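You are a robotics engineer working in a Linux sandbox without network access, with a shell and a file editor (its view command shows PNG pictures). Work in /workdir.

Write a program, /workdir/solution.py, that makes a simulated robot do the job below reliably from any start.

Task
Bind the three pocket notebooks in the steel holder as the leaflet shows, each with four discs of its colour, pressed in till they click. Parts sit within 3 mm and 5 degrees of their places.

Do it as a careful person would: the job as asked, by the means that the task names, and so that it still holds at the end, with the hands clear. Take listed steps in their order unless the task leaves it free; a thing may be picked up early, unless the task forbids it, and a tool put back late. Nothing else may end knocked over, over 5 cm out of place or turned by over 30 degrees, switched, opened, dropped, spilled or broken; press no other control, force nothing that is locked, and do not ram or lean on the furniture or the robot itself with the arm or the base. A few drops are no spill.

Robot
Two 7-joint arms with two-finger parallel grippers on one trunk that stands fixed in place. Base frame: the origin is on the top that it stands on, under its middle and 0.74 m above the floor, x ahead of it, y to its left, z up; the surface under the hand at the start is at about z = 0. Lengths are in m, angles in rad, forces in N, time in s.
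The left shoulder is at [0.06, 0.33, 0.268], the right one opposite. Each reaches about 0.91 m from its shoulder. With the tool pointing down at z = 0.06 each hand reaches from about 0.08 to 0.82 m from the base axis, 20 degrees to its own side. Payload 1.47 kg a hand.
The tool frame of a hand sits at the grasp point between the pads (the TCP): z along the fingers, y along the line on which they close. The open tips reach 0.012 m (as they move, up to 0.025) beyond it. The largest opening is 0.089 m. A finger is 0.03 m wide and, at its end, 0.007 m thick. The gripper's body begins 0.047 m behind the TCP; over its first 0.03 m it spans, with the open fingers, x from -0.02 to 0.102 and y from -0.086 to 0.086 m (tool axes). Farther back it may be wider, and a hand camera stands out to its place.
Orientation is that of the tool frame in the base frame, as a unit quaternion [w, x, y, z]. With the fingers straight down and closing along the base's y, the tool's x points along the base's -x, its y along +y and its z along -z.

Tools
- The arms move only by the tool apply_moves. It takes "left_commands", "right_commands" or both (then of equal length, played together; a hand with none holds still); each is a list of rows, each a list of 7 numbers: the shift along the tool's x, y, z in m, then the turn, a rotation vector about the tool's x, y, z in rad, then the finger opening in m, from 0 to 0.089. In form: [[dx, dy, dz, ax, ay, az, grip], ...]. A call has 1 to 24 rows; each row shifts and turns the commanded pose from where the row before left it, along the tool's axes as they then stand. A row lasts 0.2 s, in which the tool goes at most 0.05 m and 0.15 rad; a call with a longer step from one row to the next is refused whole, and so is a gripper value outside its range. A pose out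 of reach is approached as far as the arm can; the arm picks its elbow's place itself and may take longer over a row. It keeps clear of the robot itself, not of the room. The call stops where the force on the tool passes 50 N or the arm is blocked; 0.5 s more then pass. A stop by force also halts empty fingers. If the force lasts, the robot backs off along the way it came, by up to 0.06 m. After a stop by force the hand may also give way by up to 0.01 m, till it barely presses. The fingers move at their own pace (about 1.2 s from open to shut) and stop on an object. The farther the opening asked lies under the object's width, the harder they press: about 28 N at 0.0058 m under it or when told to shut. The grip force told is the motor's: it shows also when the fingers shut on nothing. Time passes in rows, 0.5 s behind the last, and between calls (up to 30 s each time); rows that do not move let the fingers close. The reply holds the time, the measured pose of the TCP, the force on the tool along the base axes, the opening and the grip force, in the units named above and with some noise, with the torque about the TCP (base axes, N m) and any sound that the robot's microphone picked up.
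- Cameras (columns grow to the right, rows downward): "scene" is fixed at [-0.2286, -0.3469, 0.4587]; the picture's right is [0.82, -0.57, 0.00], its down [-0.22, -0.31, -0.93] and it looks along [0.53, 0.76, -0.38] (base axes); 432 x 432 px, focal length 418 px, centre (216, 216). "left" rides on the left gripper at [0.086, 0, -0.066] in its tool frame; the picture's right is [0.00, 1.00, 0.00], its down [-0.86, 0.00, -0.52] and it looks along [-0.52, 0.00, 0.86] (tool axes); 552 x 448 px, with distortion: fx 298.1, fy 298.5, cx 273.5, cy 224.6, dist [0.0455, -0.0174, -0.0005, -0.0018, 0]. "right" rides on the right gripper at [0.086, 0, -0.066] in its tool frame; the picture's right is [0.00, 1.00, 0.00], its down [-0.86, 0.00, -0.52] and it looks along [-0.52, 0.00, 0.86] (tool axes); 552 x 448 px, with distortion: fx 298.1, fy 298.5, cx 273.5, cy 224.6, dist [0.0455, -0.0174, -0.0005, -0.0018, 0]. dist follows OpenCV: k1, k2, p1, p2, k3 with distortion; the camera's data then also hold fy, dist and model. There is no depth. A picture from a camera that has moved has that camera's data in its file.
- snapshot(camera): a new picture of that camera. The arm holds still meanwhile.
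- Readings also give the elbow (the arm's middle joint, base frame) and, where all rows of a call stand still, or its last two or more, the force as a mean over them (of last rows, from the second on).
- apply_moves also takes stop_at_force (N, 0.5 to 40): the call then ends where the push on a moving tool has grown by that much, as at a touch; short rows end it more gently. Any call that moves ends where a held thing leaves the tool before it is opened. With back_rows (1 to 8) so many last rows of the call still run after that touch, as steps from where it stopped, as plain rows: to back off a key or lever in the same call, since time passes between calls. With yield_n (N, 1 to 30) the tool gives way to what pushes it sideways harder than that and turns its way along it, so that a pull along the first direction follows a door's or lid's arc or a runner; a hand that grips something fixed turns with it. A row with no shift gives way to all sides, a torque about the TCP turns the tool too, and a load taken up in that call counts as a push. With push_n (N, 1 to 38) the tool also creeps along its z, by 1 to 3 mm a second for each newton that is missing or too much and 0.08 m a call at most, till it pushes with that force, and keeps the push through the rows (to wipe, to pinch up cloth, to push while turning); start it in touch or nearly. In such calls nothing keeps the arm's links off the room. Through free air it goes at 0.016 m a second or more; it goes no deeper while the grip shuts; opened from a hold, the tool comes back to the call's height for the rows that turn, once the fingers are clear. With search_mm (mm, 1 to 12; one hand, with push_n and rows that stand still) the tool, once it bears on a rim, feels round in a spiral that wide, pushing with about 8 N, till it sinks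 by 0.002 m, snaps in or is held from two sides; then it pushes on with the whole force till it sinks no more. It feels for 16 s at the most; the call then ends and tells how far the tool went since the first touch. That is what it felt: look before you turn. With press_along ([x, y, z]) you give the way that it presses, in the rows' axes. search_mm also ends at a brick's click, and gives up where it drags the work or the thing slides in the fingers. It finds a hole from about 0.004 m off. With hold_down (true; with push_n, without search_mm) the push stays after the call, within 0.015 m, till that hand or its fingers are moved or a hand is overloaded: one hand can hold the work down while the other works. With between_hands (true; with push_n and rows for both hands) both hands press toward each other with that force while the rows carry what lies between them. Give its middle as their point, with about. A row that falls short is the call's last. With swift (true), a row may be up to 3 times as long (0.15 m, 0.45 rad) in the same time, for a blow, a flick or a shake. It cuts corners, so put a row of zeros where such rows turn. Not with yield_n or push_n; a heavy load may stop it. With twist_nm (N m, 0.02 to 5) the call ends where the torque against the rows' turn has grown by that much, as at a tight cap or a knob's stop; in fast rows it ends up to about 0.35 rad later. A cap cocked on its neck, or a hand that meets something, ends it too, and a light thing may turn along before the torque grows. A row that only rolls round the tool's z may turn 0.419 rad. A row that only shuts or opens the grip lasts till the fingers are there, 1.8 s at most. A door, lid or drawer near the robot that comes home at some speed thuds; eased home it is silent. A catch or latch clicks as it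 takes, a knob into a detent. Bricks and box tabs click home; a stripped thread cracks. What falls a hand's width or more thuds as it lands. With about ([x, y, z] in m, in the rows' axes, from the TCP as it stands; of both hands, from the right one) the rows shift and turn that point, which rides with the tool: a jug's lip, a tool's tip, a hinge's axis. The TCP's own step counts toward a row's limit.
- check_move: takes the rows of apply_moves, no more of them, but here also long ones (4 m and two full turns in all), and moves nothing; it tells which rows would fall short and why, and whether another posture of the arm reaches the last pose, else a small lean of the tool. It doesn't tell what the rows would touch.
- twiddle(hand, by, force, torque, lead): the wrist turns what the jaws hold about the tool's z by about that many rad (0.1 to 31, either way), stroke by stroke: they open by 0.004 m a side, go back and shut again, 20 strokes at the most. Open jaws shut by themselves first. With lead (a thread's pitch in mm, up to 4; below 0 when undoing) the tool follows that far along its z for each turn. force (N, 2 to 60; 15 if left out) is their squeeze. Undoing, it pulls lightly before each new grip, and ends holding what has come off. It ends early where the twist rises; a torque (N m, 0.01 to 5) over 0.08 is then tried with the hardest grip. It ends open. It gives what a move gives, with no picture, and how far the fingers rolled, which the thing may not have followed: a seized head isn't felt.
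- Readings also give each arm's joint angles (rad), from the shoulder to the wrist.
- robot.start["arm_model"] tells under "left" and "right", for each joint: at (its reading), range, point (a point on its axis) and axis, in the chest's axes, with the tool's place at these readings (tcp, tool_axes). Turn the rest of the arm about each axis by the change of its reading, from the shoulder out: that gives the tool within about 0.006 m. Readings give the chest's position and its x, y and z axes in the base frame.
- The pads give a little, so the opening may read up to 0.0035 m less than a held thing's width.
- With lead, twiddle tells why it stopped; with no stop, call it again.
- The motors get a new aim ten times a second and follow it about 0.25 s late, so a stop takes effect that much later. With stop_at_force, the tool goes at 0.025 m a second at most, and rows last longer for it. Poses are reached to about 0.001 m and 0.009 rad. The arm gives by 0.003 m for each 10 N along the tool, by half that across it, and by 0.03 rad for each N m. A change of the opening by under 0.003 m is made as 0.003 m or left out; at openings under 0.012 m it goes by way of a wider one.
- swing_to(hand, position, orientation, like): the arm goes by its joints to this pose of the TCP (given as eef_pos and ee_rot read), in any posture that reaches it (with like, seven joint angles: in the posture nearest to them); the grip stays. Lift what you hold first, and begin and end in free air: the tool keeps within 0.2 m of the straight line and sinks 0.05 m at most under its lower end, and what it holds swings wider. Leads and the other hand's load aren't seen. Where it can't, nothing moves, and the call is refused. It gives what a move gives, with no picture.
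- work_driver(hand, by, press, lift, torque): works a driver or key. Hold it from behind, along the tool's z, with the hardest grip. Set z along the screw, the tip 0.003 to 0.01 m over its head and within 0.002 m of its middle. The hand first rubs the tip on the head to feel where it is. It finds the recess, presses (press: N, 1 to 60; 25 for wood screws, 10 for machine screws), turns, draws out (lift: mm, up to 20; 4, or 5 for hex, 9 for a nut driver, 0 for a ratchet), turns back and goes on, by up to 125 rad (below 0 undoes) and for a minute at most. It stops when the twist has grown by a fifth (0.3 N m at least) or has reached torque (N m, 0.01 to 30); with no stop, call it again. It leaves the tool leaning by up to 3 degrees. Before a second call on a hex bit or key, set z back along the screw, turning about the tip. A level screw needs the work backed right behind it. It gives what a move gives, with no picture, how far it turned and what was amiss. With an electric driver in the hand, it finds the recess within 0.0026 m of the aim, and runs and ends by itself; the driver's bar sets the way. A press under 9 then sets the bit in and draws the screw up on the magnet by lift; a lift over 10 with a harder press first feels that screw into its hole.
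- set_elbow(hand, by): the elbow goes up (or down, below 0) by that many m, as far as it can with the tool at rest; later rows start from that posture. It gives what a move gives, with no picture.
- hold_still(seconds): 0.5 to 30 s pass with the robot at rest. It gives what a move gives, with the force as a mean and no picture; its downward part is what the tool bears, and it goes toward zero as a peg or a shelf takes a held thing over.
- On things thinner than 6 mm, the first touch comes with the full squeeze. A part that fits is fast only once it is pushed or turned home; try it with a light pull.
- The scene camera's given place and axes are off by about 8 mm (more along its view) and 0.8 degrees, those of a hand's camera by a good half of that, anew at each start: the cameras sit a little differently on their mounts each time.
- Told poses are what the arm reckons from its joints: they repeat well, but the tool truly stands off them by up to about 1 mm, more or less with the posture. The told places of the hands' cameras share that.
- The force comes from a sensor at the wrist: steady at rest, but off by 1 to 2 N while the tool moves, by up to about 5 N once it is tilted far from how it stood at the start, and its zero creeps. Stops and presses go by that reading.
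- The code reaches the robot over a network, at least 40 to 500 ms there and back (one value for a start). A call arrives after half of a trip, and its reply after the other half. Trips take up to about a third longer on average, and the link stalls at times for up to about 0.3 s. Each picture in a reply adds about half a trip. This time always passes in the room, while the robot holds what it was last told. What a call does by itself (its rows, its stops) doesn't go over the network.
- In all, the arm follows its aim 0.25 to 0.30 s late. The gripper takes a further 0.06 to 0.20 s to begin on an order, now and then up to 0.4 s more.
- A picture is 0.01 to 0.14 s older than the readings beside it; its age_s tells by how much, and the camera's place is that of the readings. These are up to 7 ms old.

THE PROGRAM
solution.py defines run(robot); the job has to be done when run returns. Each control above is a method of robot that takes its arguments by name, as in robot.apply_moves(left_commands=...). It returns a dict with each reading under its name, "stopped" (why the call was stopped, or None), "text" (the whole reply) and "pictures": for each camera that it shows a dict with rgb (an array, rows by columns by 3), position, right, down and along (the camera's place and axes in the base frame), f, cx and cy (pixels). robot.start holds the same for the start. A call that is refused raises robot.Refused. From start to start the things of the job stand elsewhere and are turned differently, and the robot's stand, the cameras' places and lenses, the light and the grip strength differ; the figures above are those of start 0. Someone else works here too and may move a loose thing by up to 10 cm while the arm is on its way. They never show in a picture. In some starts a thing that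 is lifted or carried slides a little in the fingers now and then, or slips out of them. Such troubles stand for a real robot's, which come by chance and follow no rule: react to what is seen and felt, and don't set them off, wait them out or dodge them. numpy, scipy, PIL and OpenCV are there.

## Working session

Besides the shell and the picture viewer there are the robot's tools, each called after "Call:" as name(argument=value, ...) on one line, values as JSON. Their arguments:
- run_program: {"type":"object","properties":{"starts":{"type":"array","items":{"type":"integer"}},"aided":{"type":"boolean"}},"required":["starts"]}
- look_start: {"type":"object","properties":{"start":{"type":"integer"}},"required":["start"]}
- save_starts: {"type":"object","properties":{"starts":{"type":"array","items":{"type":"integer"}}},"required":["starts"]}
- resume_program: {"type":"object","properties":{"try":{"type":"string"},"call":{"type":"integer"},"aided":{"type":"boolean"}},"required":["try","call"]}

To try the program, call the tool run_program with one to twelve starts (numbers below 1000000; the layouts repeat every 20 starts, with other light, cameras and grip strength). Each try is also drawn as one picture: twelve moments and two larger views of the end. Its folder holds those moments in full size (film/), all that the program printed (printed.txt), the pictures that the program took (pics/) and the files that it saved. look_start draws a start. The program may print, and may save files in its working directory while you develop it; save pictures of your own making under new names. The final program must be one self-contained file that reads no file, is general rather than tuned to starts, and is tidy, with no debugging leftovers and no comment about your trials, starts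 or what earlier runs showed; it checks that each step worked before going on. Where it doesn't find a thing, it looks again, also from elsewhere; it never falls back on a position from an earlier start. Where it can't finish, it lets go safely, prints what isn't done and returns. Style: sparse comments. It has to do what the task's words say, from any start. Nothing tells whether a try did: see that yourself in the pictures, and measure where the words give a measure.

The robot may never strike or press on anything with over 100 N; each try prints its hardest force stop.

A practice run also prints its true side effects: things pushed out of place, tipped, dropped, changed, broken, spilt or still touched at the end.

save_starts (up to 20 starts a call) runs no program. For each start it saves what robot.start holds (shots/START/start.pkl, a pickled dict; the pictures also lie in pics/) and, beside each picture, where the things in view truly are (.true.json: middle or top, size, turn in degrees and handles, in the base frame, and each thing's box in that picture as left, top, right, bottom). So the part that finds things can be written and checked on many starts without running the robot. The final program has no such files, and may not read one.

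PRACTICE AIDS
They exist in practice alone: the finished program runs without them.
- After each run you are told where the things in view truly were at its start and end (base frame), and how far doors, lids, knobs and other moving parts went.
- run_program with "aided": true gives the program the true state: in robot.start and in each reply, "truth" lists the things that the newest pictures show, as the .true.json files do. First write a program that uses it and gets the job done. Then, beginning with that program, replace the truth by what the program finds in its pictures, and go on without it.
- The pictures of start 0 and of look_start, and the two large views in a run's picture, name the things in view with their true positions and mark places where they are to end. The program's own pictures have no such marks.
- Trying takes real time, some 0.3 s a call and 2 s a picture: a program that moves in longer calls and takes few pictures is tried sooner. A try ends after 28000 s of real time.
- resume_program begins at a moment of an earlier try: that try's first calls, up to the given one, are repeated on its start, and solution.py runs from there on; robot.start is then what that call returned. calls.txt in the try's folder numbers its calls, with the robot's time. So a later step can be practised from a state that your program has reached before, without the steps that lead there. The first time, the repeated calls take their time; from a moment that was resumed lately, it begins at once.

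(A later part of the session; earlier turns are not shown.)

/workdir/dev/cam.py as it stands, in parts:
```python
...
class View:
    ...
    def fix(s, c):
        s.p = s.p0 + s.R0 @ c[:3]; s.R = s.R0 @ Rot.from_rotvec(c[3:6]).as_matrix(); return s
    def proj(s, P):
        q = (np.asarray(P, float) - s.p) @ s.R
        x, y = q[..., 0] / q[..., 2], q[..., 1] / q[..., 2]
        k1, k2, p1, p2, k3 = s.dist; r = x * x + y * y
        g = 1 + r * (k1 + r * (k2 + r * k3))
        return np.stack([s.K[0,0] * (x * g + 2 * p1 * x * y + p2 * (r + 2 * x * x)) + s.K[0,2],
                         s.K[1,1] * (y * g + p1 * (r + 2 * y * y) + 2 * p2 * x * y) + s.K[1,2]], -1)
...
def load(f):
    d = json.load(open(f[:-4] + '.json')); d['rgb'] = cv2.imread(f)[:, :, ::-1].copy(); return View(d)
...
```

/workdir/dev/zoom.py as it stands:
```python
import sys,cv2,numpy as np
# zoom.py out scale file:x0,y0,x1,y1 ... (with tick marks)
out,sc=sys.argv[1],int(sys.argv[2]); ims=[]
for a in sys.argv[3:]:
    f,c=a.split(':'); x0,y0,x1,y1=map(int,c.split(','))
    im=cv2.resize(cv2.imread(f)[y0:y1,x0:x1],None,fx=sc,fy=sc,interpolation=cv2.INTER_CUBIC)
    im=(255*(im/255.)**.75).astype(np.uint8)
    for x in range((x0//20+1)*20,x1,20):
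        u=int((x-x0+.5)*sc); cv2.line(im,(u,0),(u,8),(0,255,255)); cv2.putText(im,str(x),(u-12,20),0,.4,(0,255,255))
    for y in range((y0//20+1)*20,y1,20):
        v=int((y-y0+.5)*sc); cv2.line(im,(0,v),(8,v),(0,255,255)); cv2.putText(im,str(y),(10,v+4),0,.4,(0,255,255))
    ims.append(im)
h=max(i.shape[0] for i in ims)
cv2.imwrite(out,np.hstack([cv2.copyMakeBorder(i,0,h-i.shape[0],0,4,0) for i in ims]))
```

View /workdir/tmp/b.png

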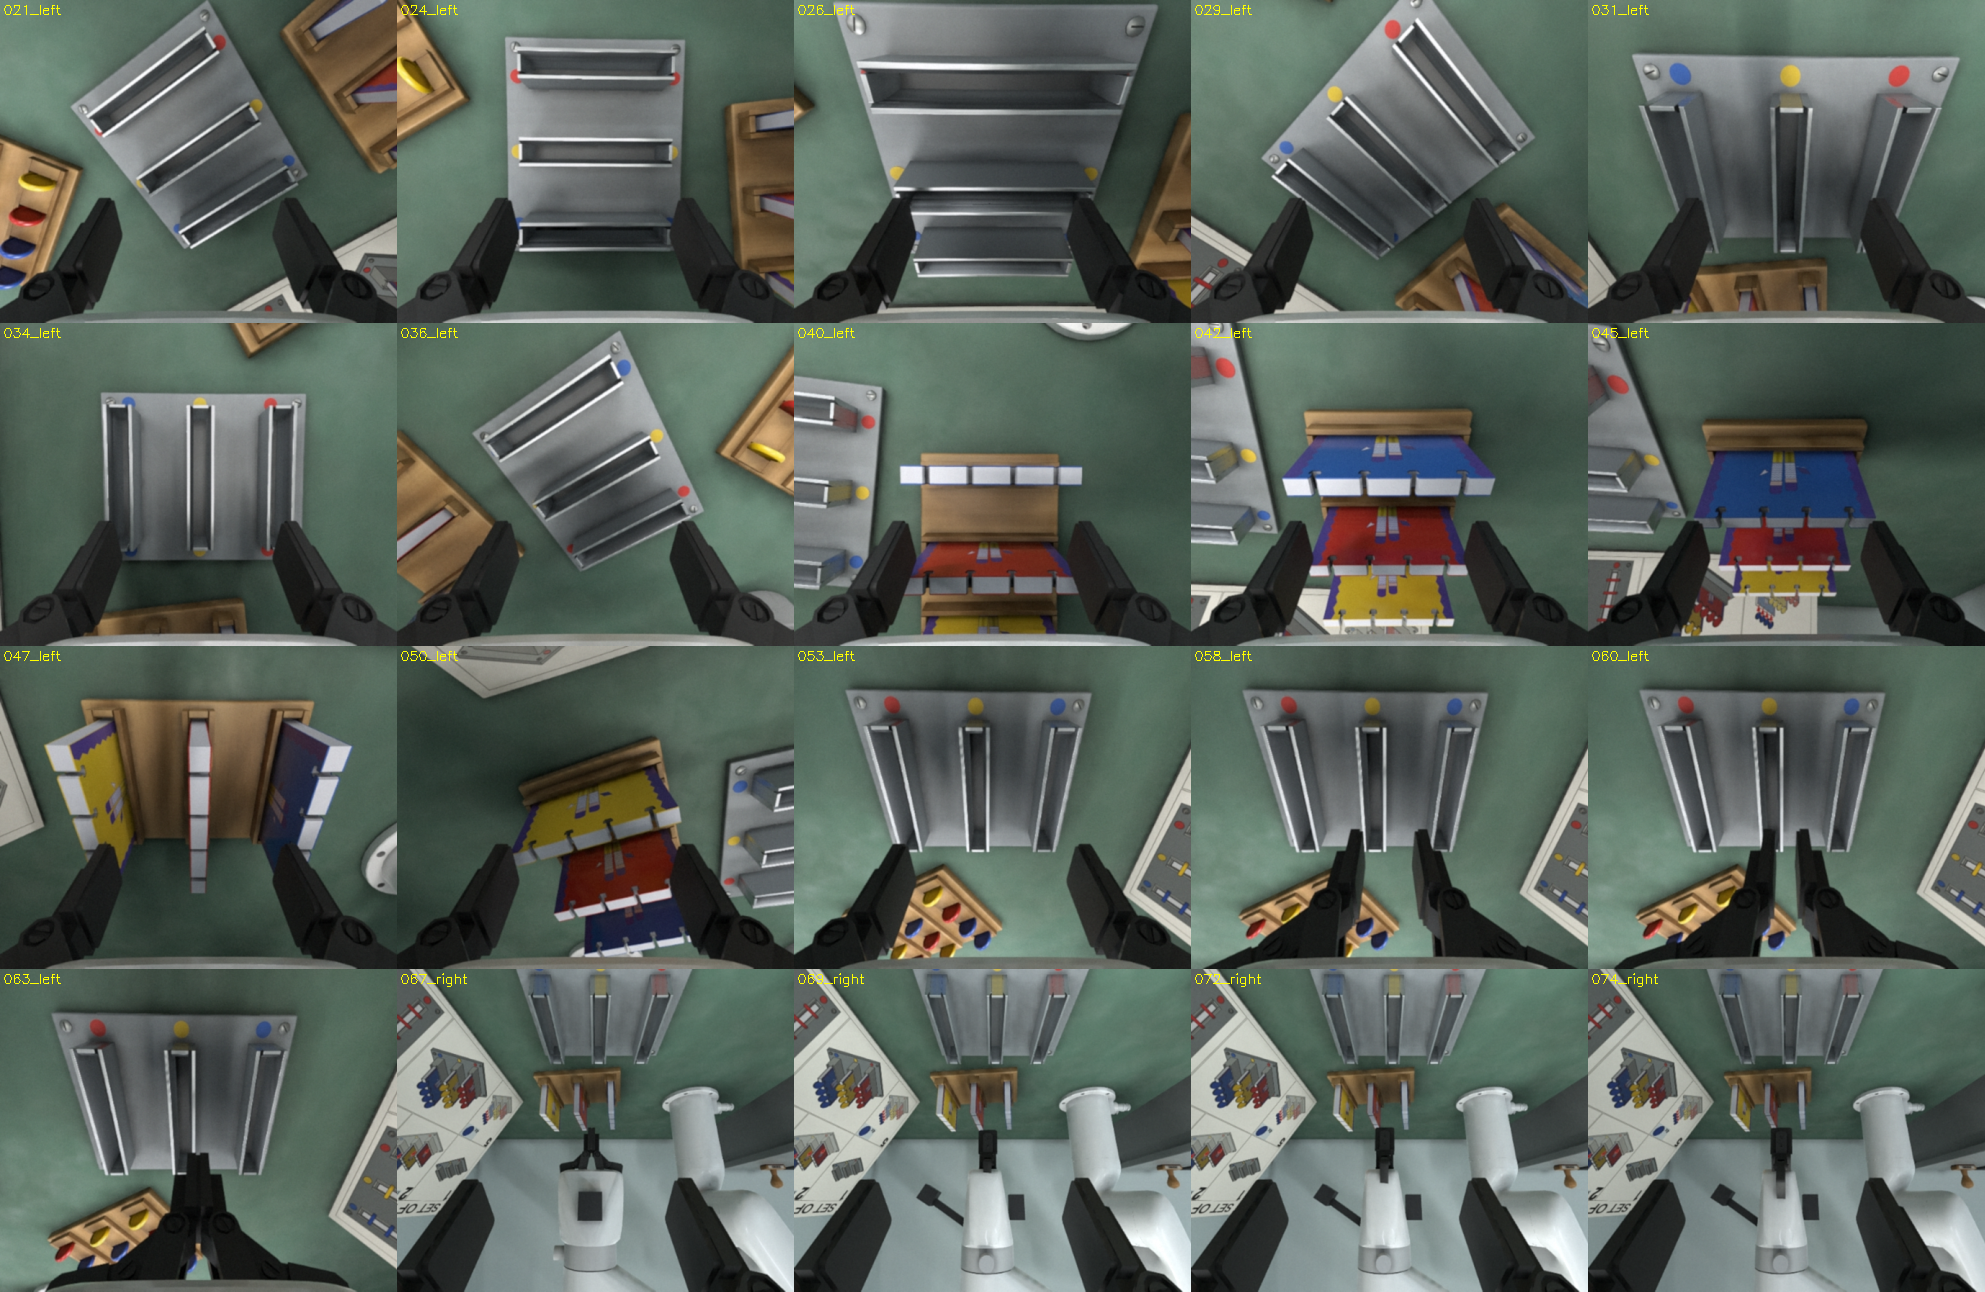

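```bash
cd /workdir/dev; cat > geo.py <<'EOF'
from cam import *
import glob, pickle
from scipy.optimize import least_squares
from scipy import ndimage as ndi
np.set_printoptions(precision=4,suppress=True,linewidth=170)
def chan(v,k):
    if not hasattr(v,'ch'): v.ch={}
    if k not in v.ch:
        r,g,b=np.moveaxis(v.rgb.astype(np.float32),2,0)
        v.ch[k]={'w':np.minimum(np.minimum(r,g),b),'g':(r+g+b)/3,'k':-(r+g+b)/3,'red':r-g,'yellow':(r+g)/2-b,'blue':b-r,'ng':3*((r+b)/2-g)}[k]
    return v.ch[k]
def edges(v,k,P,N,reach):
    uv=v.proj(P); T=np.cross(N,[0,0,1.]); t=v.proj(P+1e-4*T)-uv; t/=np.linalg.norm(t,axis=1,keepdims=True)
    n=np.c_[t[:,1],-t[:,0]]; n*=np.sign(((v.proj(P+1e-4*N)-uv)*n).sum(1))[:,None]
    s=np.arange(-reach-3,reach+3.01,.25)
    g=uv[:,None,None]+n[:,None,None]*s[None,:,None,None]+t[:,None,None]*np.array([-1.,0,1])[None,None,:,None]
    pr=ndi.map_coordinates(chan(v,k),[g[...,1],g[...,0]],order=1,mode='nearest').mean(2)
    d=-ndi.gaussian_filter1d(pr,3,axis=1,order=1)[:,12:-12]*4; s=s[12:-12]
    i=d.argmax(1); ok=(i>0)&(i<len(s)-1); i=i.clip(1,len(s)-2); j=np.arange(len(i))
    a,b,c=d[j,i-1],d[j,i],d[j,i+1]; off=s[i]+.125*(a-c)/(a-2*b+c-1e-9)
    dark=ndi.minimum_filter(v.rgb.max(2),1)
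    ok&=(b>4)&(uv[:,0]>5)&(uv[:,0]<546)&(uv[:,1]>5)&(uv[:,1]<420)&~((uv[:,1]>262)&(abs(uv[:,0]-273)>85))
    return uv+n*off[:,None],n,ok
def rect(cx,cy,hx,hy,z,nx,ny):
    P=[];N=[]
    for s in(-1,1):
        for t in (np.arange(ny)+.5)/max(ny,1)*1.8-.9: P.append([cx+s*hx,cy+t*hy,z]);N.append([s,0,0])
        for t in (np.arange(nx)+.5)/max(nx,1)*1.6-.8: P.append([cx+t*hx,cy+s*hy,z]);N.append([0,s,0])
    return P,N
G=dict(hx=.29,hy=.073,ha=0,pitch=.065,rx=.0095,rw=.0012,ry=.0575,rz=.028,ey=.0558,ew=.0012,ez=.028,dy=.0675,dr=.006,pz=.006,px=.093,py=.077,
  n0x=.322,n0y=.265,n0a=.105,n1x=.387,n1y=.272,n1a=.105,n2x=.258,n2y=.259,n2a=.105,nz=.086,nh=.0048,nl=.0525,sp=.025,sw=.0017,
  c0=0,c1=-.005,c2=-.009,c3=0,c4=0,c5=0,df=0,dcx=0,dcy=0)
def place(P,N,x,y,a):
    R=Rot.from_euler('z',a).as_matrix(); return np.array(P)@R.T+[x,y,0],np.array(N,float)@R.T
def model(g,what):
    out=[]
    if 'h' in what:
        P=[];N=[]
        for i in(-1,0,1):
            for s in(-1,1):
                a,b=rect(i*g['pitch']+s*g['rx'],0,g['rw'],g['ry'],g['rz'],1,10);P+=a;N+=b
                a,b=rect(i*g['pitch'],s*g['ey'],.005,g['ew'],g['ez'],3,0);P+=a;N+=b
        out.append(('g',*place(P,N,g['hx'],g['hy'],g['ha'])))
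        for i,c in zip((-1,0,1),('red','yellow','blue')):
            P=[];N=[]
            for s in(-1,1):
                for t in np.arange(12)*np.pi/6:
                    n=np.array([np.cos(t),np.sin(t),0]);P.append([i*g['pitch'],s*g['dy'],g['pz']]+n*g['dr']);N.append(n)
            out.append((c,*place(P,N,g['hx'],g['hy'],g['ha'])))
        out.append(('ng',*place(*rect(0,0,g['px'],g['py'],g['pz'],8,8),g['hx'],g['hy'],g['ha'])))
    if 'n' in what:
        P=[];N=[]
        e=[-g['nl']]+[k*g['sp']+s*g['sw'] for k in(-1.5,-.5,.5,1.5) for s in(-1,1)]+[g['nl']]
        for a,b in zip(e[::2],e[1::2]):
            p,n=rect(0,(a+b)/2,g['nh'],(b-a)/2,g['nz'],2,3);P+=p;N+=n
        for i in range(3): out.append(('w',*place(P,N,g[f'n{i}x'],g[f'n{i}y'],g[f'n{i}a'])))
    return out
A='../runs/003_start6/pics/';B='../runs/004_start6/pics/'
V=[(load(A+f'{i:03d}_left.png'),w) for i,w in[(18,'hn'),(21,'hn'),(23,'h'),(25,'h'),(28,'hn'),(30,'n')]]+[(load(B+f'{i:03d}_left.png'),w) for i,w in[(21,'h'),(24,'h'),(26,'h'),(29,'h'),(31,'h'),(34,'h'),(36,'h'),(53,'h'),(40,'n'),(42,'n'),(45,'n'),(47,'n'),(50,'n')]]
K0=V[0][0].K.copy()
def setcam(g):
    for v,_ in V:
        v.fix(np.array([g[f'c{i}'] for i in range(6)])); v.K=K0+[[g['df'],0,g['dcx']],[0,g['df'],g['dcy']],[0,0,0]]
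if __name__=='__main__':
  cams=[f'c{i}' for i in range(6)]
  for it,(reach,kinds) in enumerate([(25,'d'),(20,'d'),(12,'d'),(8,'dw'),(6,'dw'),(4,'a'),(3,'a'),(2,'a'),(2,'a'),(2,'f')]):
    setcam(G); obs=[]
    use=lambda k: kinds in 'af' or k in('red','yellow','blue') or (k=='w' and 'w' in kinds)
    for v,w in V: obs.append([edges(v,k,P,N,reach) for k,P,N in model(G,w)])
    free=[k for k in G if kinds=='f' or k not in('df','dcx','dcy')] if kinds in 'af' else cams+['hx','hy','ha','dy','pz']
    def res(x,split=False):
        g={**G,**dict(zip(free,x))}; setcam(g); M={w:model(g,w) for w in('h','n','hn')}; r=[]
        for (v,w),o in zip(V,obs):
            r.append(np.concatenate([[]]+[((v.proj(P)-m)*n).sum(1)[ok] for (k,P,N),(m,n,ok) in zip(M[w],o) if use(k)]))
        return r if split else np.concatenate(r)
    s=least_squares(res,[G[k] for k in free],loss='cauchy',f_scale=reach/5,x_scale='jac',max_nfev=25); G.update(zip(free,s.x))
    print(it,len(s.fun),np.median(abs(s.fun)))
    if it>=8:
        print({k:round(float(v*(1 if k in('df','dcx','dcy') else 1000)),2) for k,v in G.items()}); print([round(float(np.median(abs(r))),2) for r in res(s.x,1)])
    if it==8: pickle.dump(G,open('G6.pkl','wb'))
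EOF
time python3 geo.py
```

```text
0 353 1.7704318865822293
1 615 0.6449566117947084
2 614 0.40299480857731707
3 1519 0.4960890823056073
4 1477 0.46415549174879256
5 2500 0.25627321909854206
6 3426 0.24174367128668345
7 3384 0.23571721390304684
8 3382 0.23556380492941445
{'hx': 287.42, 'hy': 74.54, 'ha': -0.36, 'pitch': 65.01, 'rx': 9.65, 'rw': 1.32, 'ry': 58.09, 'rz': 38.23, 'ey': 56.83, 'ew': 1.28, 'ez': 38.15, 'dy': 68.03, 'dr': 5.87, 'pz': 8.85, 'px': 93.91, 'py': 77.72, 'n0x': 322.74, 'n0y': 264.69, 'n0a': 102.18, 'n1x': 387.41, 'n1y': 271.44, 'n1a': 100.75, 'n2x': 258.18, 'n2y': 257.94, 'n2a': 102.4, 'nz': 86.46, 'nh': 5.0, 'nl': 52.92, 'sp': 25.35, 'sw': 1.48, 'c0': -1.48, 'c1': 1.9, 'c2': -14.07, 'c3': -5.02, 'c4': 7.74, 'c5': -2.45, 'df': 0.0, 'dcx': 0.0, 'dcy': 0.0}
[0.24, 0.27, 0.14, 0.29, 0.18, 0.68, 0.19, 0.24, 0.34, 0.23, 0.25, 0.16, 0.19, 0.23, 0.29, 0.2, 0.4, 0.32, 0.6]
9 3382 0.22561277271777724
{'hx': 287.43, 'hy': 74.55, 'ha': -0.21, 'pitch': 65.02, 'rx': 9.65, 'rw': 1.32, 'ry': 58.1, 'rz': 38.24, 'ey': 56.83, 'ew': 1.29, 'ez': 38.23, 'dy': 68.05, 'dr': 5.87, 'pz': 8.95, 'px': 93.84, 'py': 77.73, 'n0x': 322.76, 'n0y': 264.71, 'n0a': 102.24, 'n1x': 387.39, 'n1y': 271.47, 'n1a': 101.27, 'n2x': 258.21, 'n2y': 257.96, 'n2a': 102.53, 'nz': 86.42, 'nh': 5.0, 'nl': 52.89, 'sp': 25.34, 'sw': 1.49, 'c0': -1.54, 'c1': 1.88, 'c2': -13.73, 'c3': -2.72, 'c4': 7.55, 'c5': -2.53, 'df': -0.59, 'dcx': -0.18, 'dcy': -0.81}
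[0.22, 0.24, 0.14, 0.28, 0.2, 0.63, 0.17, 0.22, 0.32, 0.23, 0.24, 0.16, 0.21, 0.23, 0.33, 0.2, 0.4, 0.32, 0.63]
real	0m15.626s
user	0m20.116s
sys	0m0.168s
```

```bash
cd /workdir; P=runs/004_start6/pics; sed -i 's/\*\*.75/**float(__import__("os").environ.get("GM",.75))/' dev/zoom.py; GM=.5 python3 dev/zoom.py tmp/a.png 4 $P/024_left.png:20,260,190,448 $P/060_left.png:190,235,340,423 $P/063_left.png:220,235,320,423; cd dev; python3 -c "
from cam import *
import pickle
np.set_printoptions(precision=4,suppress=True,linewidth=170)
for s in range(20):
  d=pickle.load(open(f'../shots/{s}/start.pkl','rb'))
  o=[]
  for h in('left','right'):
    v=View(d['pictures'][h]);q=d[h+'_ee_rot'];R=Rot.from_quat([*q[1:],q[0]]).as_matrix()
    o+=[R.T@(v.p-d[h+'_eef_pos']),R.T@v.R[:,2],v.K[0,0]]
  print(s,*o)
"
```

```text
0 [ 0.0859  0.0001 -0.0666] [-0.5164 -0.0006  0.8564] 298.1 [ 0.0872  0.0001 -0.0666] [-0.5158 -0.0011  0.8567] 298.1
1 [ 0.086  -0.0003 -0.0664] [-0.5168  0.0011  0.8561] 298.1 [ 0.0867  0.0006 -0.0663] [-0.5164  0.      0.8563] 298.1
2 [ 0.086  -0.0001 -0.0665] [-0.5166  0.0005  0.8562] 298.1 [ 0.0865  0.0004 -0.066 ] [-0.518   0.0003  0.8554] 298.1
3 [ 0.0864 -0.0001 -0.0665] [-0.5172  0.0003  0.8559] 298.1 [ 0.086   0.     -0.0665] [-0.5173  0.0006  0.8558] 298.1
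4 [ 0.0863  0.0002 -0.0662] [-0.5158 -0.0004  0.8567] 298.1 [ 0.0862 -0.0007 -0.0662] [-0.5162  0.0006  0.8565] 298.1
5 [ 0.0863  0.0002 -0.0663] [-0.5163  0.0005  0.8564] 298.1 [ 0.0865 -0.0008 -0.0665] [-0.5167 -0.0004  0.8561] 298.1
6 [ 0.0852 -0.     -0.0638] [-0.5177  0.0005  0.8556] 298.1 [ 0.0862 -0.0004 -0.0664] [-0.5176 -0.0002  0.8556] 298.1
7 [ 0.0866  0.0001 -0.0669] [-0.517  -0.0012  0.856 ] 298.1 [ 0.0865 -0.0007 -0.066 ] [-0.5186 -0.      0.855 ] 298.1
8 [ 0.0861  0.0001 -0.0665] [-0.5175  0.0007  0.8557] 298.1 [ 0.0871  0.0002 -0.0662] [-0.5175  0.0004  0.8557] 298.1
9 [ 0.087   0.0003 -0.0666] [-0.5176  0.0025  0.8556] 298.1 [ 0.0862 -0.0003 -0.0665] [-0.5184  0.0013  0.8552] 298.1
10 [ 0.0866  0.0002 -0.0667] [-0.518  -0.0023  0.8554] 298.1 [ 0.0863 -0.0003 -0.0664] [-0.5174 -0.0019  0.8557] 298.1
11 [ 0.0867  0.0003 -0.0663] [-0.5169 -0.0009  0.8561] 298.1 [ 0.0863 -0.0005 -0.0664] [-0.5174 -0.0002  0.8558] 298.1
12 [ 0.0864  0.0003 -0.0666] [-0.5173 -0.0005  0.8558] 298.1 [ 0.0868 -0.0002 -0.0663] [-0.5185  0.0013  0.8551] 298.1
13 [ 0.0859 -0.0002 -0.0667] [-0.517  -0.0005  0.856 ] 298.1 [ 0.0864  0.0007 -0.0664] [-0.5186 -0.002   0.855 ] 298.1
14 [ 0.0867  0.0003 -0.0664] [-0.5165  0.0005  0.8563] 298.1 [ 0.0865 -0.0006 -0.0664] [-0.5165  0.0007  0.8563] 298.1
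15 [ 0.0866  0.0005 -0.0666] [-0.5168 -0.001   0.8561] 298.1 [ 0.0864 -0.0005 -0.0664] [-0.5167 -0.0017  0.8561] 298.1
16 [ 0.0864  0.0007 -0.0666] [-0.5187 -0.0022  0.855 ] 298.1 [ 0.0867 -0.0004 -0.0665] [-0.5186 -0.0012  0.855 ] 298.1
17 [ 0.0861  0.0002 -0.0664] [-0.5166  0.0013  0.8562] 298.1 [ 0.0869  0.0003 -0.0664] [-0.5155  0.001   0.8569] 298.1
18 [ 0.0896 -0.0005 -0.0645] [-0.5173 -0.0005  0.8558] 298.1 [ 0.0862  0.0004 -0.0664] [-0.5162 -0.0012  0.8565] 298.1
19 [ 0.0865  0.0003 -0.0666] [-0.5179  0.0005  0.8554] 298.1 [ 0.086  -0.0002 -0.0665] [-0.5182  0.0003  0.8553] 298.1
```

View /workdir/tmp/a.png

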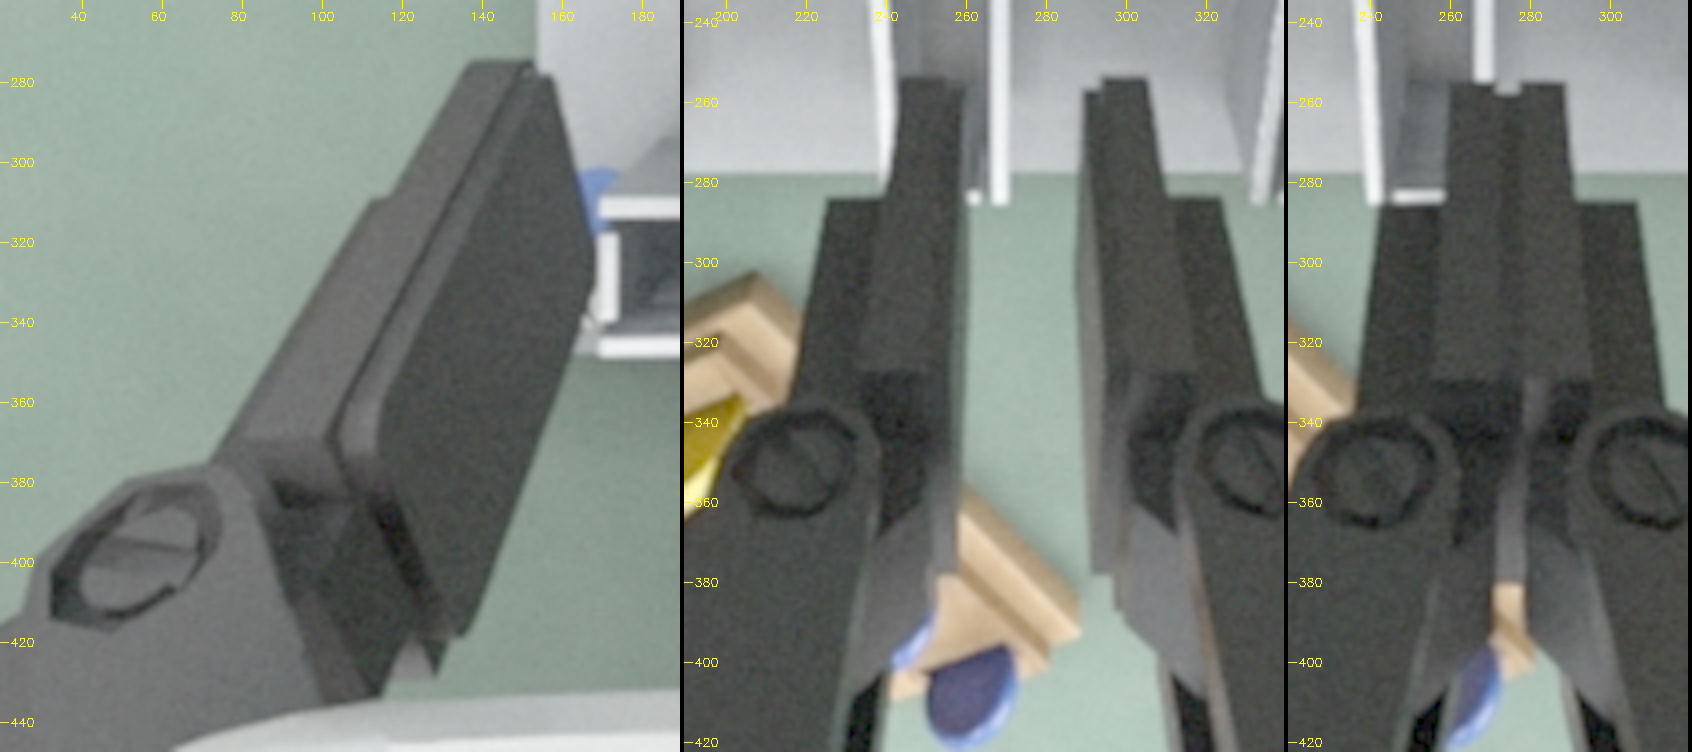

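```bash
cd /workdir/dev; cat > fing.py <<'EOF'
from geo import *
G=pickle.load(open('G6.pkl','rb')); c6=np.array([G[f'c{i}'] for i in range(6)])
S=[pickle.load(open(f,'rb')) for f in sorted(glob.glob('../runs/004_start6/snap_*.pkl'))]
ms=[];Rs=[]
for r,st in S:
    if 'left' not in r['pictures']: continue
    v=View(r['pictures']['left']);q=st['left_ee_rot'];R=Rot.from_quat([*q[1:],q[0]]).as_matrix()
    ms.append(R.T@(v.p-st['left_eef_pos']));Rs.append(R.T@v.R)
print(np.mean(ms,0),np.std(ms,0),np.mean(Rs,0))
a=np.arcsin(.5172); MR=np.array([[0,1,0],[-np.cos(a),0,-np.sin(a)],[-np.sin(a),0,np.cos(a)]]).T; MP=np.array([.0864,0,-.0665])
def toolview(pic,c):
    v=View(pic); v.p0=MP; v.R0=MR; return v.fix(c)
def fmodel(g,op,tip):
    P=[];T=[];N=[]
    for s in(-1,1):
        for z in np.linspace(.004,.014,5): P.append([g['x1'],s*(op/2+g['t1']),tip-z]);T.append([0,0,1]);N.append([0,s,0])
        for z in np.linspace(.019,.034,5): P.append([g['x2'],s*(op/2+g['t2']),tip-z]);T.append([0,0,1]);N.append([0,s,0])
        for z in np.linspace(.005,.030,8): P.append([g['x5'],s*(op/2+g['t5']),tip-z]);T.append([0,0,1]);N.append([0,-s,0])
        for x in np.linspace(-.010,.010,6): P.append([x,s*(op/2+g['t5']),tip+g['z4']]);T.append([1,0,0]);N.append([0,-s,0])
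        for y in (.0035,.0045,.0055): P.append([g['x1'],s*(op/2+y),tip]);T.append([0,1,0]);N.append([0,0,1])
    return np.array(P),np.array(T,float),np.array(N,float)
def edges2(v,k,P,T,N,reach):
    uv=v.proj(P); t=v.proj(P+1e-4*T)-uv; t/=np.linalg.norm(t,axis=1,keepdims=True)
    n=np.c_[t[:,1],-t[:,0]]; n*=np.sign(((v.proj(P+1e-4*N)-uv)*n).sum(1))[:,None]
    s=np.arange(-reach-3,reach+3.01,.25)
    g=uv[:,None,None]+n[:,None,None]*s[None,:,None,None]+t[:,None,None]*np.array([-1.,0,1])[None,None,:,None]
    pr=ndi.map_coordinates(chan(v,k),[g[...,1],g[...,0]],order=1,mode='nearest').mean(2)
    d=-ndi.gaussian_filter1d(pr,3,axis=1,order=1)[:,12:-12]*4; s=s[12:-12]
    i=d.argmax(1); ok=(i>0)&(i<len(s)-1); i=i.clip(1,len(s)-2); j=np.arange(len(i))
    a,b,c=d[j,i-1],d[j,i],d[j,i+1]; off=s[i]+.125*(a-c)/(a-2*b+c-1e-9)
    return uv+n*off[:,None],n,ok&(b>3)
if __name__=='__main__':
  g=dict(x1=.016,t1=.007,x2=.007,t2=.013,x5=-.015,t5=0,z4=0,a89=.012,a60=.02,a30=.0245,a12=.025)
  W=[(toolview(r['pictures']['left'],c6),st['left_opening']) for r,st in S if 'left' in r['pictures'] and st['left_opening']>.01]
  W=[(v,op,'a%d'%round(op*1000)) for v,op in W]
  for reach in(8,6,4,2,2):
    O=[edges2(v,'k',*fmodel(g,op,g[k]),reach) for v,op,k in W]
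    def res(x):
        h=dict(zip(g,x)); return np.concatenate([((v.proj(fmodel(h,op,h[k])[0])-m)*n).sum(1)[ok] for (v,op,k),(m,n,ok) in zip(W,O)])
    s=least_squares(res,list(g.values()),loss='cauchy',f_scale=reach/5,x_scale='jac'); g=dict(zip(g,s.x))
    print(len(s.fun),np.median(abs(s.fun)),{k:round(float(v)*1000,2) for k,v in g.items()})
  pickle.dump(g,open('F.pkl','wb'))
  C=[]
  for st in range(20):
    d=pickle.load(open(f'../shots/{st}/start.pkl','rb'))
    for h in('left','right'):
      c=np.zeros(6); v=toolview(d['pictures'][h],c); P,T,N=fmodel(g,.0889,g['a89'])
      for reach in(40,25,12,6,3,2):
        m,n,ok=edges2(v.fix(c),'k',P,T,N,reach)
        s=least_squares(lambda c:np.r_[((v.fix(c).proj(P)-m)*n).sum(1)[ok],c[:3]/.02,c[3:]/.01*reach/2],c,loss='cauchy',f_scale=reach/5,x_scale=.001);c=s.x
      C.append(c*1000);print(st,h,ok.sum(),np.median(abs(s.fun)).round(2),(c*1000).round(1))
  print(np.mean(C,0),np.median(C,0),np.std(C,0))
EOF
time python3 fing.py
```

```text
[ 0.085  -0.     -0.0638] [0.0004 0.0004 0.0002] [[-0.0007 -0.8557 -0.5174]
 [ 1.     -0.0009  0.0002]
 [-0.0006 -0.5174  0.8557]]
836 0.15227391890858843 {'x1': 17.46, 't1': 6.88, 'x2': 9.51, 't2': 13.74, 'x5': -13.11, 't5': 0.06, 'z4': 1.21, 'a89': 6.78, 'a60': 15.56, 'a30': 19.23, 'a12': 19.53}
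840 0.13414873947186318 {'x1': 17.74, 't1': 6.76, 'x2': 9.63, 't2': 13.8, 'x5': -13.05, 't5': 0.07, 'z4': 1.55, 'a89': 6.5, 'a60': 15.19, 'a30': 18.88, 'a12': 19.16}
836 0.1382521851823839 {'x1': 17.76, 't1': 6.75, 'x2': 9.76, 't2': 13.72, 'x5': -13.07, 't5': 0.08, 'z4': 1.61, 'a89': 6.46, 'a60': 15.15, 'a30': 18.87, 'a12': 19.13}
833 0.13153428432979158 {'x1': 17.78, 't1': 6.73, 'x2': 9.74, 't2': 13.72, 'x5': -13.06, 't5': 0.08, 'z4': 1.63, 'a89': 6.43, 'a60': 15.11, 'a30': 18.85, 'a12': 19.1}
831 0.1311492253316435 {'x1': 17.78, 't1': 6.73, 'x2': 9.73, 't2': 13.72, 'x5': -13.06, 't5': 0.08, 'z4': 1.63, 'a89': 6.43, 'a60': 15.11, 'a30': 18.85, 'a12': 19.1}
0 left 49 0.15 [-4.  -3.9  3.2  2.5  1.5 -5.4]
0 right 40 0.13 [-0.4 -1.9  5.6  4.9 -0.9 -0. ]
1 left 47 0.12 [ 1.8  1.5  2.7 -1.5  2.6 -5.7]
1 right 51 0.1 [ 2.7 -1.9 -3.   0.9  5.5  5.4]
2 left 53 0.1 [ 1.   1.9  0.2  1.4  0.4 -4.8]
2 right 51 0.11 [  2.    1.7   4.8   4.7  -0.7 -13.8]
3 left 36 0.14 [ -4.1   1.9 -10.8   1.6   1.6   0.4]
3 right 49 0.07 [-0.1  1.2  1.1  0.5  0.7  6.4]
4 left 49 0.12 [ -3.5  -0.1  -4.1 -10.    4.5   4.3]
4 right 48 0.13 [ 0.1 -2.7 -0.7 -0.1  4.4  6.8]
5 left 53 0.1 [-0.7 -1.9 -0.3 -0.4  0.2 -1.1]
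5 right 52 0.16 [-4.6 -0.2 -5.4 -3.4 -9.2  4.5]
6 left 54 0.13 [ -1.3   2.2 -14.1  -1.6   7.1  -1.8]
6 right 51 0.09 [ 6.2 -0.4  0.5 -0.8  9.4  3.1]
7 left 47 0.11 [-3.7 -2.  -7.6  0.9  0.7 -3.1]
7 right 48 0.12 [ 1.7  0.2 -2.3  7.8  4.   0.3]
8 left 48 0.15 [ 0.4  3.  -9.1 -0.5  3.6  2.7]
8 right 53 0.07 [ 3.6  3.5 -5.9 -1.2  3.6 -3. ]
9 left 47 0.09 [ 3.4 -0.4 -5.1 -0.5 19.1 -2.1]
9 right 50 0.13 [-2.9  1.5 -5.3  0.1 -2.3  2.1]
10 left 51 0.1 [-2.9 -0.8 -7.9  2.8  1.6 -1.4]
10 right 52 0.11 [ -3.4   0.6 -10.    3.4 -11.9   7.8]
11 left 46 0.11 [ 2.1 -0.4 -4.  -5.5 12.4  1.9]
11 right 44 0.11 [ 4.3  0.1 -1.2 -0.3  4.9  6.1]
12 left 49 0.13 [-2.6 -0.4 -4.7  0.3  8.4  1.6]
12 right 48 0.12 [-0.8 -2.3  5.2  1.1 -4.7 -3.3]
13 left 46 0.11 [ 0.7 -1.4 -9.4 -0.2  6.2  1.4]
13 right 50 0.13 [  1.3   1.5 -10.9   1.9  -1.9  -2.3]
14 left 52 0.12 [-2.8  2.9 -6.7  0.3  7.8  5. ]
14 right 49 0.12 [-3.9 -4.9 -2.1  4.3 -0.4 -1. ]
15 left 42 0.21 [ 0.1 -6.   9.1 -0.3  4.3  0.1]
15 right 43 0.16 [ 4.8 -7.2  6.9  0.8 -1.2 10. ]
16 left 50 0.13 [-0.3  5.7 -2.4  0.7  0.2 -3.5]
16 right 49 0.14 [-3.1 -0.8 -2.7 -3.1 -3.7  2. ]
17 left 51 0.15 [-4.   2.9 -4.3 -1.5  1.3 -4.3]
17 right 50 0.09 [-0.1 -3.2 -9.1  2.1 12.7  1.5]
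18 left 54 0.11 [ 1.6  5.6  2.5  1.4 -2.4  0.2]
18 right 49 0.13 [-0.3  0.1  3.2 -1.4  1.2  2.9]
19 left 43 0.14 [ 0.4  2.7 -7.6  0.6  7.2 -5.9]
19 right 45 0.08 [ -0.8   2.   -3.5 -10.2 -14.   -0.7]
[-0.2971 -0.0021 -2.8856  0.0618  2.0882  0.338 ] [-0.1653 -0.0121 -3.2542  0.305   1.5651  0.2686] [2.7205 2.7668 5.3994 3.3125 6.1464 4.4837]
real	0m3.159s
user	0m4.575s
sys	0m0.128s
```

```bash
cd /workdir/dev; sed -i 's/^def toolview(pic,c):/def toolview(pic,c,MP=MP):/; s/toolview(r\[.pictures.\]\[.left.\],c6)/toolview(r["pictures"]["left"],c6,np.array([.085,0,-.0638]))/' fing.py; python3 fing.py | sed -n '8p;$p'
python3 -c "
from cam import *
import pickle
np.set_printoptions(precision=4,suppress=True,linewidth=170)
for s in (0,6):
 d=pickle.load(open(f'../shots/{s}/start.pkl','rb'))
 for h in('left','right'):
  m=d['arm_model'][h];P=np.array(m['point']+[m['tcp']]);A=np.array(m['axis']+m['tool_axes'])
  for i in range(7):
    R=Rot.from_rotvec(-m['at'][i]*A[i]/np.linalg.norm(A[i])).as_matrix()
    P[i+1:]=(P[i+1:]-P[i])@R.T+P[i];A[i+1:]=A[i+1:]@R.T
  print(h,P.round(4).tolist(),A.round(3).tolist(),m['range'][:4])
for s in range(20):
 d=pickle.load(open(f'../shots/{s}/start.pkl','rb'));print(s,d['left_joint angles'],d['right_joint angles'])
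"
```

```text
827 0.12691474674386133 {'x1': 16.38, 't1': 6.73, 'x2': 8.33, 't2': 13.72, 'x5': -14.46, 't5': 0.08, 'z4': 1.62, 'a89': 9.13, 'a60': 17.8, 'a30': 21.55, 'a12': 21.8}
[-0.3032 -0.2053  0.1538  0.0135  2.1348  0.3127] [-0.2071 -0.2123 -0.2553  0.1362  1.7372  0.0371] [2.7499 2.771  5.3892 3.1948 5.9107 4.5387]
left [[0.06, 0.33, 0.0], [0.06, 0.33, 0.0], [0.06, 0.33, 0.293], [0.1125, 0.3301, 0.2931], [0.035, 0.33, 0.6355], [0.035, 0.33, 0.6355], [-0.041, 0.33, 0.7324], [-0.041, 0.33, 0.8822]] [[0.0, 0.0, -1.0], [-0.0, 1.0, 0.0], [0.0, -0.0, -1.0], [-0.0, 1.0, 0.0], [0.0, 0.0, -1.0], [-0.0, 1.0, 0.0], [0.0, 0.0, -1.0], [-1.0, -0.0, -0.0], [0.0, -1.0, -0.0], [-0.0, -0.0, 1.0]] [[-3.05433, 3.05433], [-2.02458, 2.05949], [-3.05433, 3.05433], [-0.05236, 3.15905]]
right [[0.06, -0.33, 0.0], [0.06, -0.33, 0.0], [0.06, -0.33, 0.293], [0.1125, -0.33, 0.2931], [0.0351, -0.33, 0.6356], [0.0351, -0.33, 0.6356], [-0.0409, -0.3299, 0.7326], [-0.0409, -0.33, 0.8824]] [[0.0, 0.0, 1.0], [0.0, 1.0, 0.0], [0.0, -0.0, 1.0], [0.0, 1.0, 0.0], [0.0, 0.0, 1.0], [0.0, 1.0, 0.0], [0.0, -0.0, 1.0], [-1.0, 0.0, 0.0], [-0.0, -1.0, -0.0], [0.0, -0.0, 1.0]] [[-3.05433, 3.05433], [-2.02458, 2.05949], [-3.05433, 3.05433], [-0.05236, 3.15905]]
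left [[0.06, 0.33, 0.0], [0.06, 0.33, 0.0], [0.06, 0.33, 0.2931], [0.1126, 0.33, 0.2931], [0.0351, 0.33, 0.6355], [0.0351, 0.33, 0.6355], [-0.0409, 0.33, 0.7326], [-0.0408, 0.3299, 0.8824]] [[0.0, 0.0, -1.0], [0.0, 1.0, 0.0], [-0.0, 0.0, -1.0], [0.0, 1.0, -0.0], [-0.0, 0.0, -1.0], [-0.0, 1.0, -0.0], [-0.0, -0.0, -1.0], [-1.0, 0.0, 0.0], [-0.0, -1.0, 0.0], [0.0, 0.0, 1.0]] [[-3.05433, 3.05433], [-2.02458, 2.05949], [-3.05433, 3.05433], [-0.05236, 3.15905]]
right [[0.06, -0.33, 0.0], [0.06, -0.33, 0.0], [0.06, -0.33, 0.2931], [0.1125, -0.33, 0.2931], [0.0349, -0.3301, 0.6356], [0.0349, -0.3301, 0.6356], [-0.0411, -0.33, 0.7327], [-0.041, -0.33, 0.8825]] [[0.0, 0.0, 1.0], [0.0, 1.0, 0.0], [-0.0, -0.0, 1.0], [0.0, 1.0, 0.0], [-0.0, -0.0, 1.0], [-0.0, 1.0, 0.0], [-0.0, -0.0, 1.0], [-1.0, -0.0, -0.0], [0.0, -1.0, -0.0], [-0.0, -0.0, 1.0]] [[-3.05433, 3.05433], [-2.02458, 2.05949], [-3.05433, 3.05433], [-0.05236, 3.15905]]
0 [-1.061, -0.417, 0.408, 2.075, 0.162, 1.454, 2.436] [0.789, 0.08, 0.068, 1.59, -0.003, 1.471, -2.283]
1 [-1.218, -0.412, 0.646, 2.1, 0.25, 1.384, 2.48] [0.752, 0.082, 0.112, 1.785, -0.01, 1.274, -2.274]
2 [-0.812, -0.948, 0.274, 2.512, 0.222, 1.56, 2.491] [0.738, 0.34, 0.093, 1.391, -0.031, 1.412, -2.311]
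3 [0.693, -0.206, -0.232, 2.133, -0.051, 1.21, -2.658] [1.059, -0.501, -0.412, 2.192, -0.195, 1.419, -2.419]
4 [0.424, 0.119, 0.248, 1.834, -0.031, 1.192, -2.461] [-0.988, -0.602, 0.668, 2.187, 0.361, 1.457, 2.688]
5 [1.073, -0.49, -0.421, 2.192, -0.197, 1.405, -2.414] [1.391, -0.588, -0.822, 2.157, -0.424, 1.424, -2.414]
6 [0.703, -0.182, -0.222, 2.061, -0.042, 1.255, -2.644] [1.351, -0.639, -0.778, 2.152, -0.435, 1.487, -2.423]
7 [-0.962, -0.471, 0.546, 2.213, 0.244, 1.344, 2.621] [0.693, 0.267, 0.082, 1.607, -0.023, 1.267, -2.361]
8 [-0.883, -0.368, 0.239, 2.105, 0.087, 1.396, 2.468] [0.742, 0.119, 0.152, 1.637, -0.017, 1.388, -2.246]
9 [-0.737, -0.648, 0.33, 2.239, 0.195, 1.524, 2.662] [0.456, 0.314, 0.272, 1.567, -0.086, 1.271, -2.403]
10 [-0.915, -0.663, 0.585, 2.313, 0.351, 1.417, 2.651] [0.454, 0.143, 0.246, 1.728, -0.037, 1.276, -2.433]
11 [-0.895, -0.405, 0.26, 2.107, 0.103, 1.429, 2.473] [0.82, 0.113, 0.061, 1.58, -0.007, 1.447, -2.258]
12 [-0.761, -0.492, 0.354, 2.182, 0.161, 1.426, 2.667] [0.534, 0.176, 0.19, 1.655, -0.035, 1.314, -2.41]
13 [-0.934, -0.386, 0.26, 2.086, 0.099, 1.431, 2.435] [0.461, 0.162, 0.257, 1.494, -0.042, 1.491, -2.423]
14 [-0.578, -0.347, 0.066, 2.035, 0.023, 1.452, 2.623] [0.557, 0.18, 0.171, 1.628, -0.031, 1.335, -2.409]
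15 [0.476, -0.091, 0.044, 2.0, 0.003, 1.23, -2.623] [1.07, -0.682, -0.428, 2.206, -0.264, 1.571, -2.407]
16 [-1.122, -0.522, 0.646, 2.035, 0.304, 1.539, 2.588] [0.801, 0.087, 0.066, 1.672, -0.005, 1.382, -2.274]
17 [0.646, 0.213, 0.098, 1.532, -0.021, 1.396, -2.396] [-1.037, -0.443, 0.552, 2.281, 0.237, 1.253, 2.536]
18 [0.717, -0.155, -0.229, 2.089, -0.037, 1.206, -2.634] [1.321, -0.705, -0.74, 2.145, -0.452, 1.559, -2.423]
19 [-1.058, -0.478, 0.475, 2.175, 0.216, 1.401, 2.477] [0.534, 0.176, 0.19, 1.515, -0.033, 1.452, -2.417]
```

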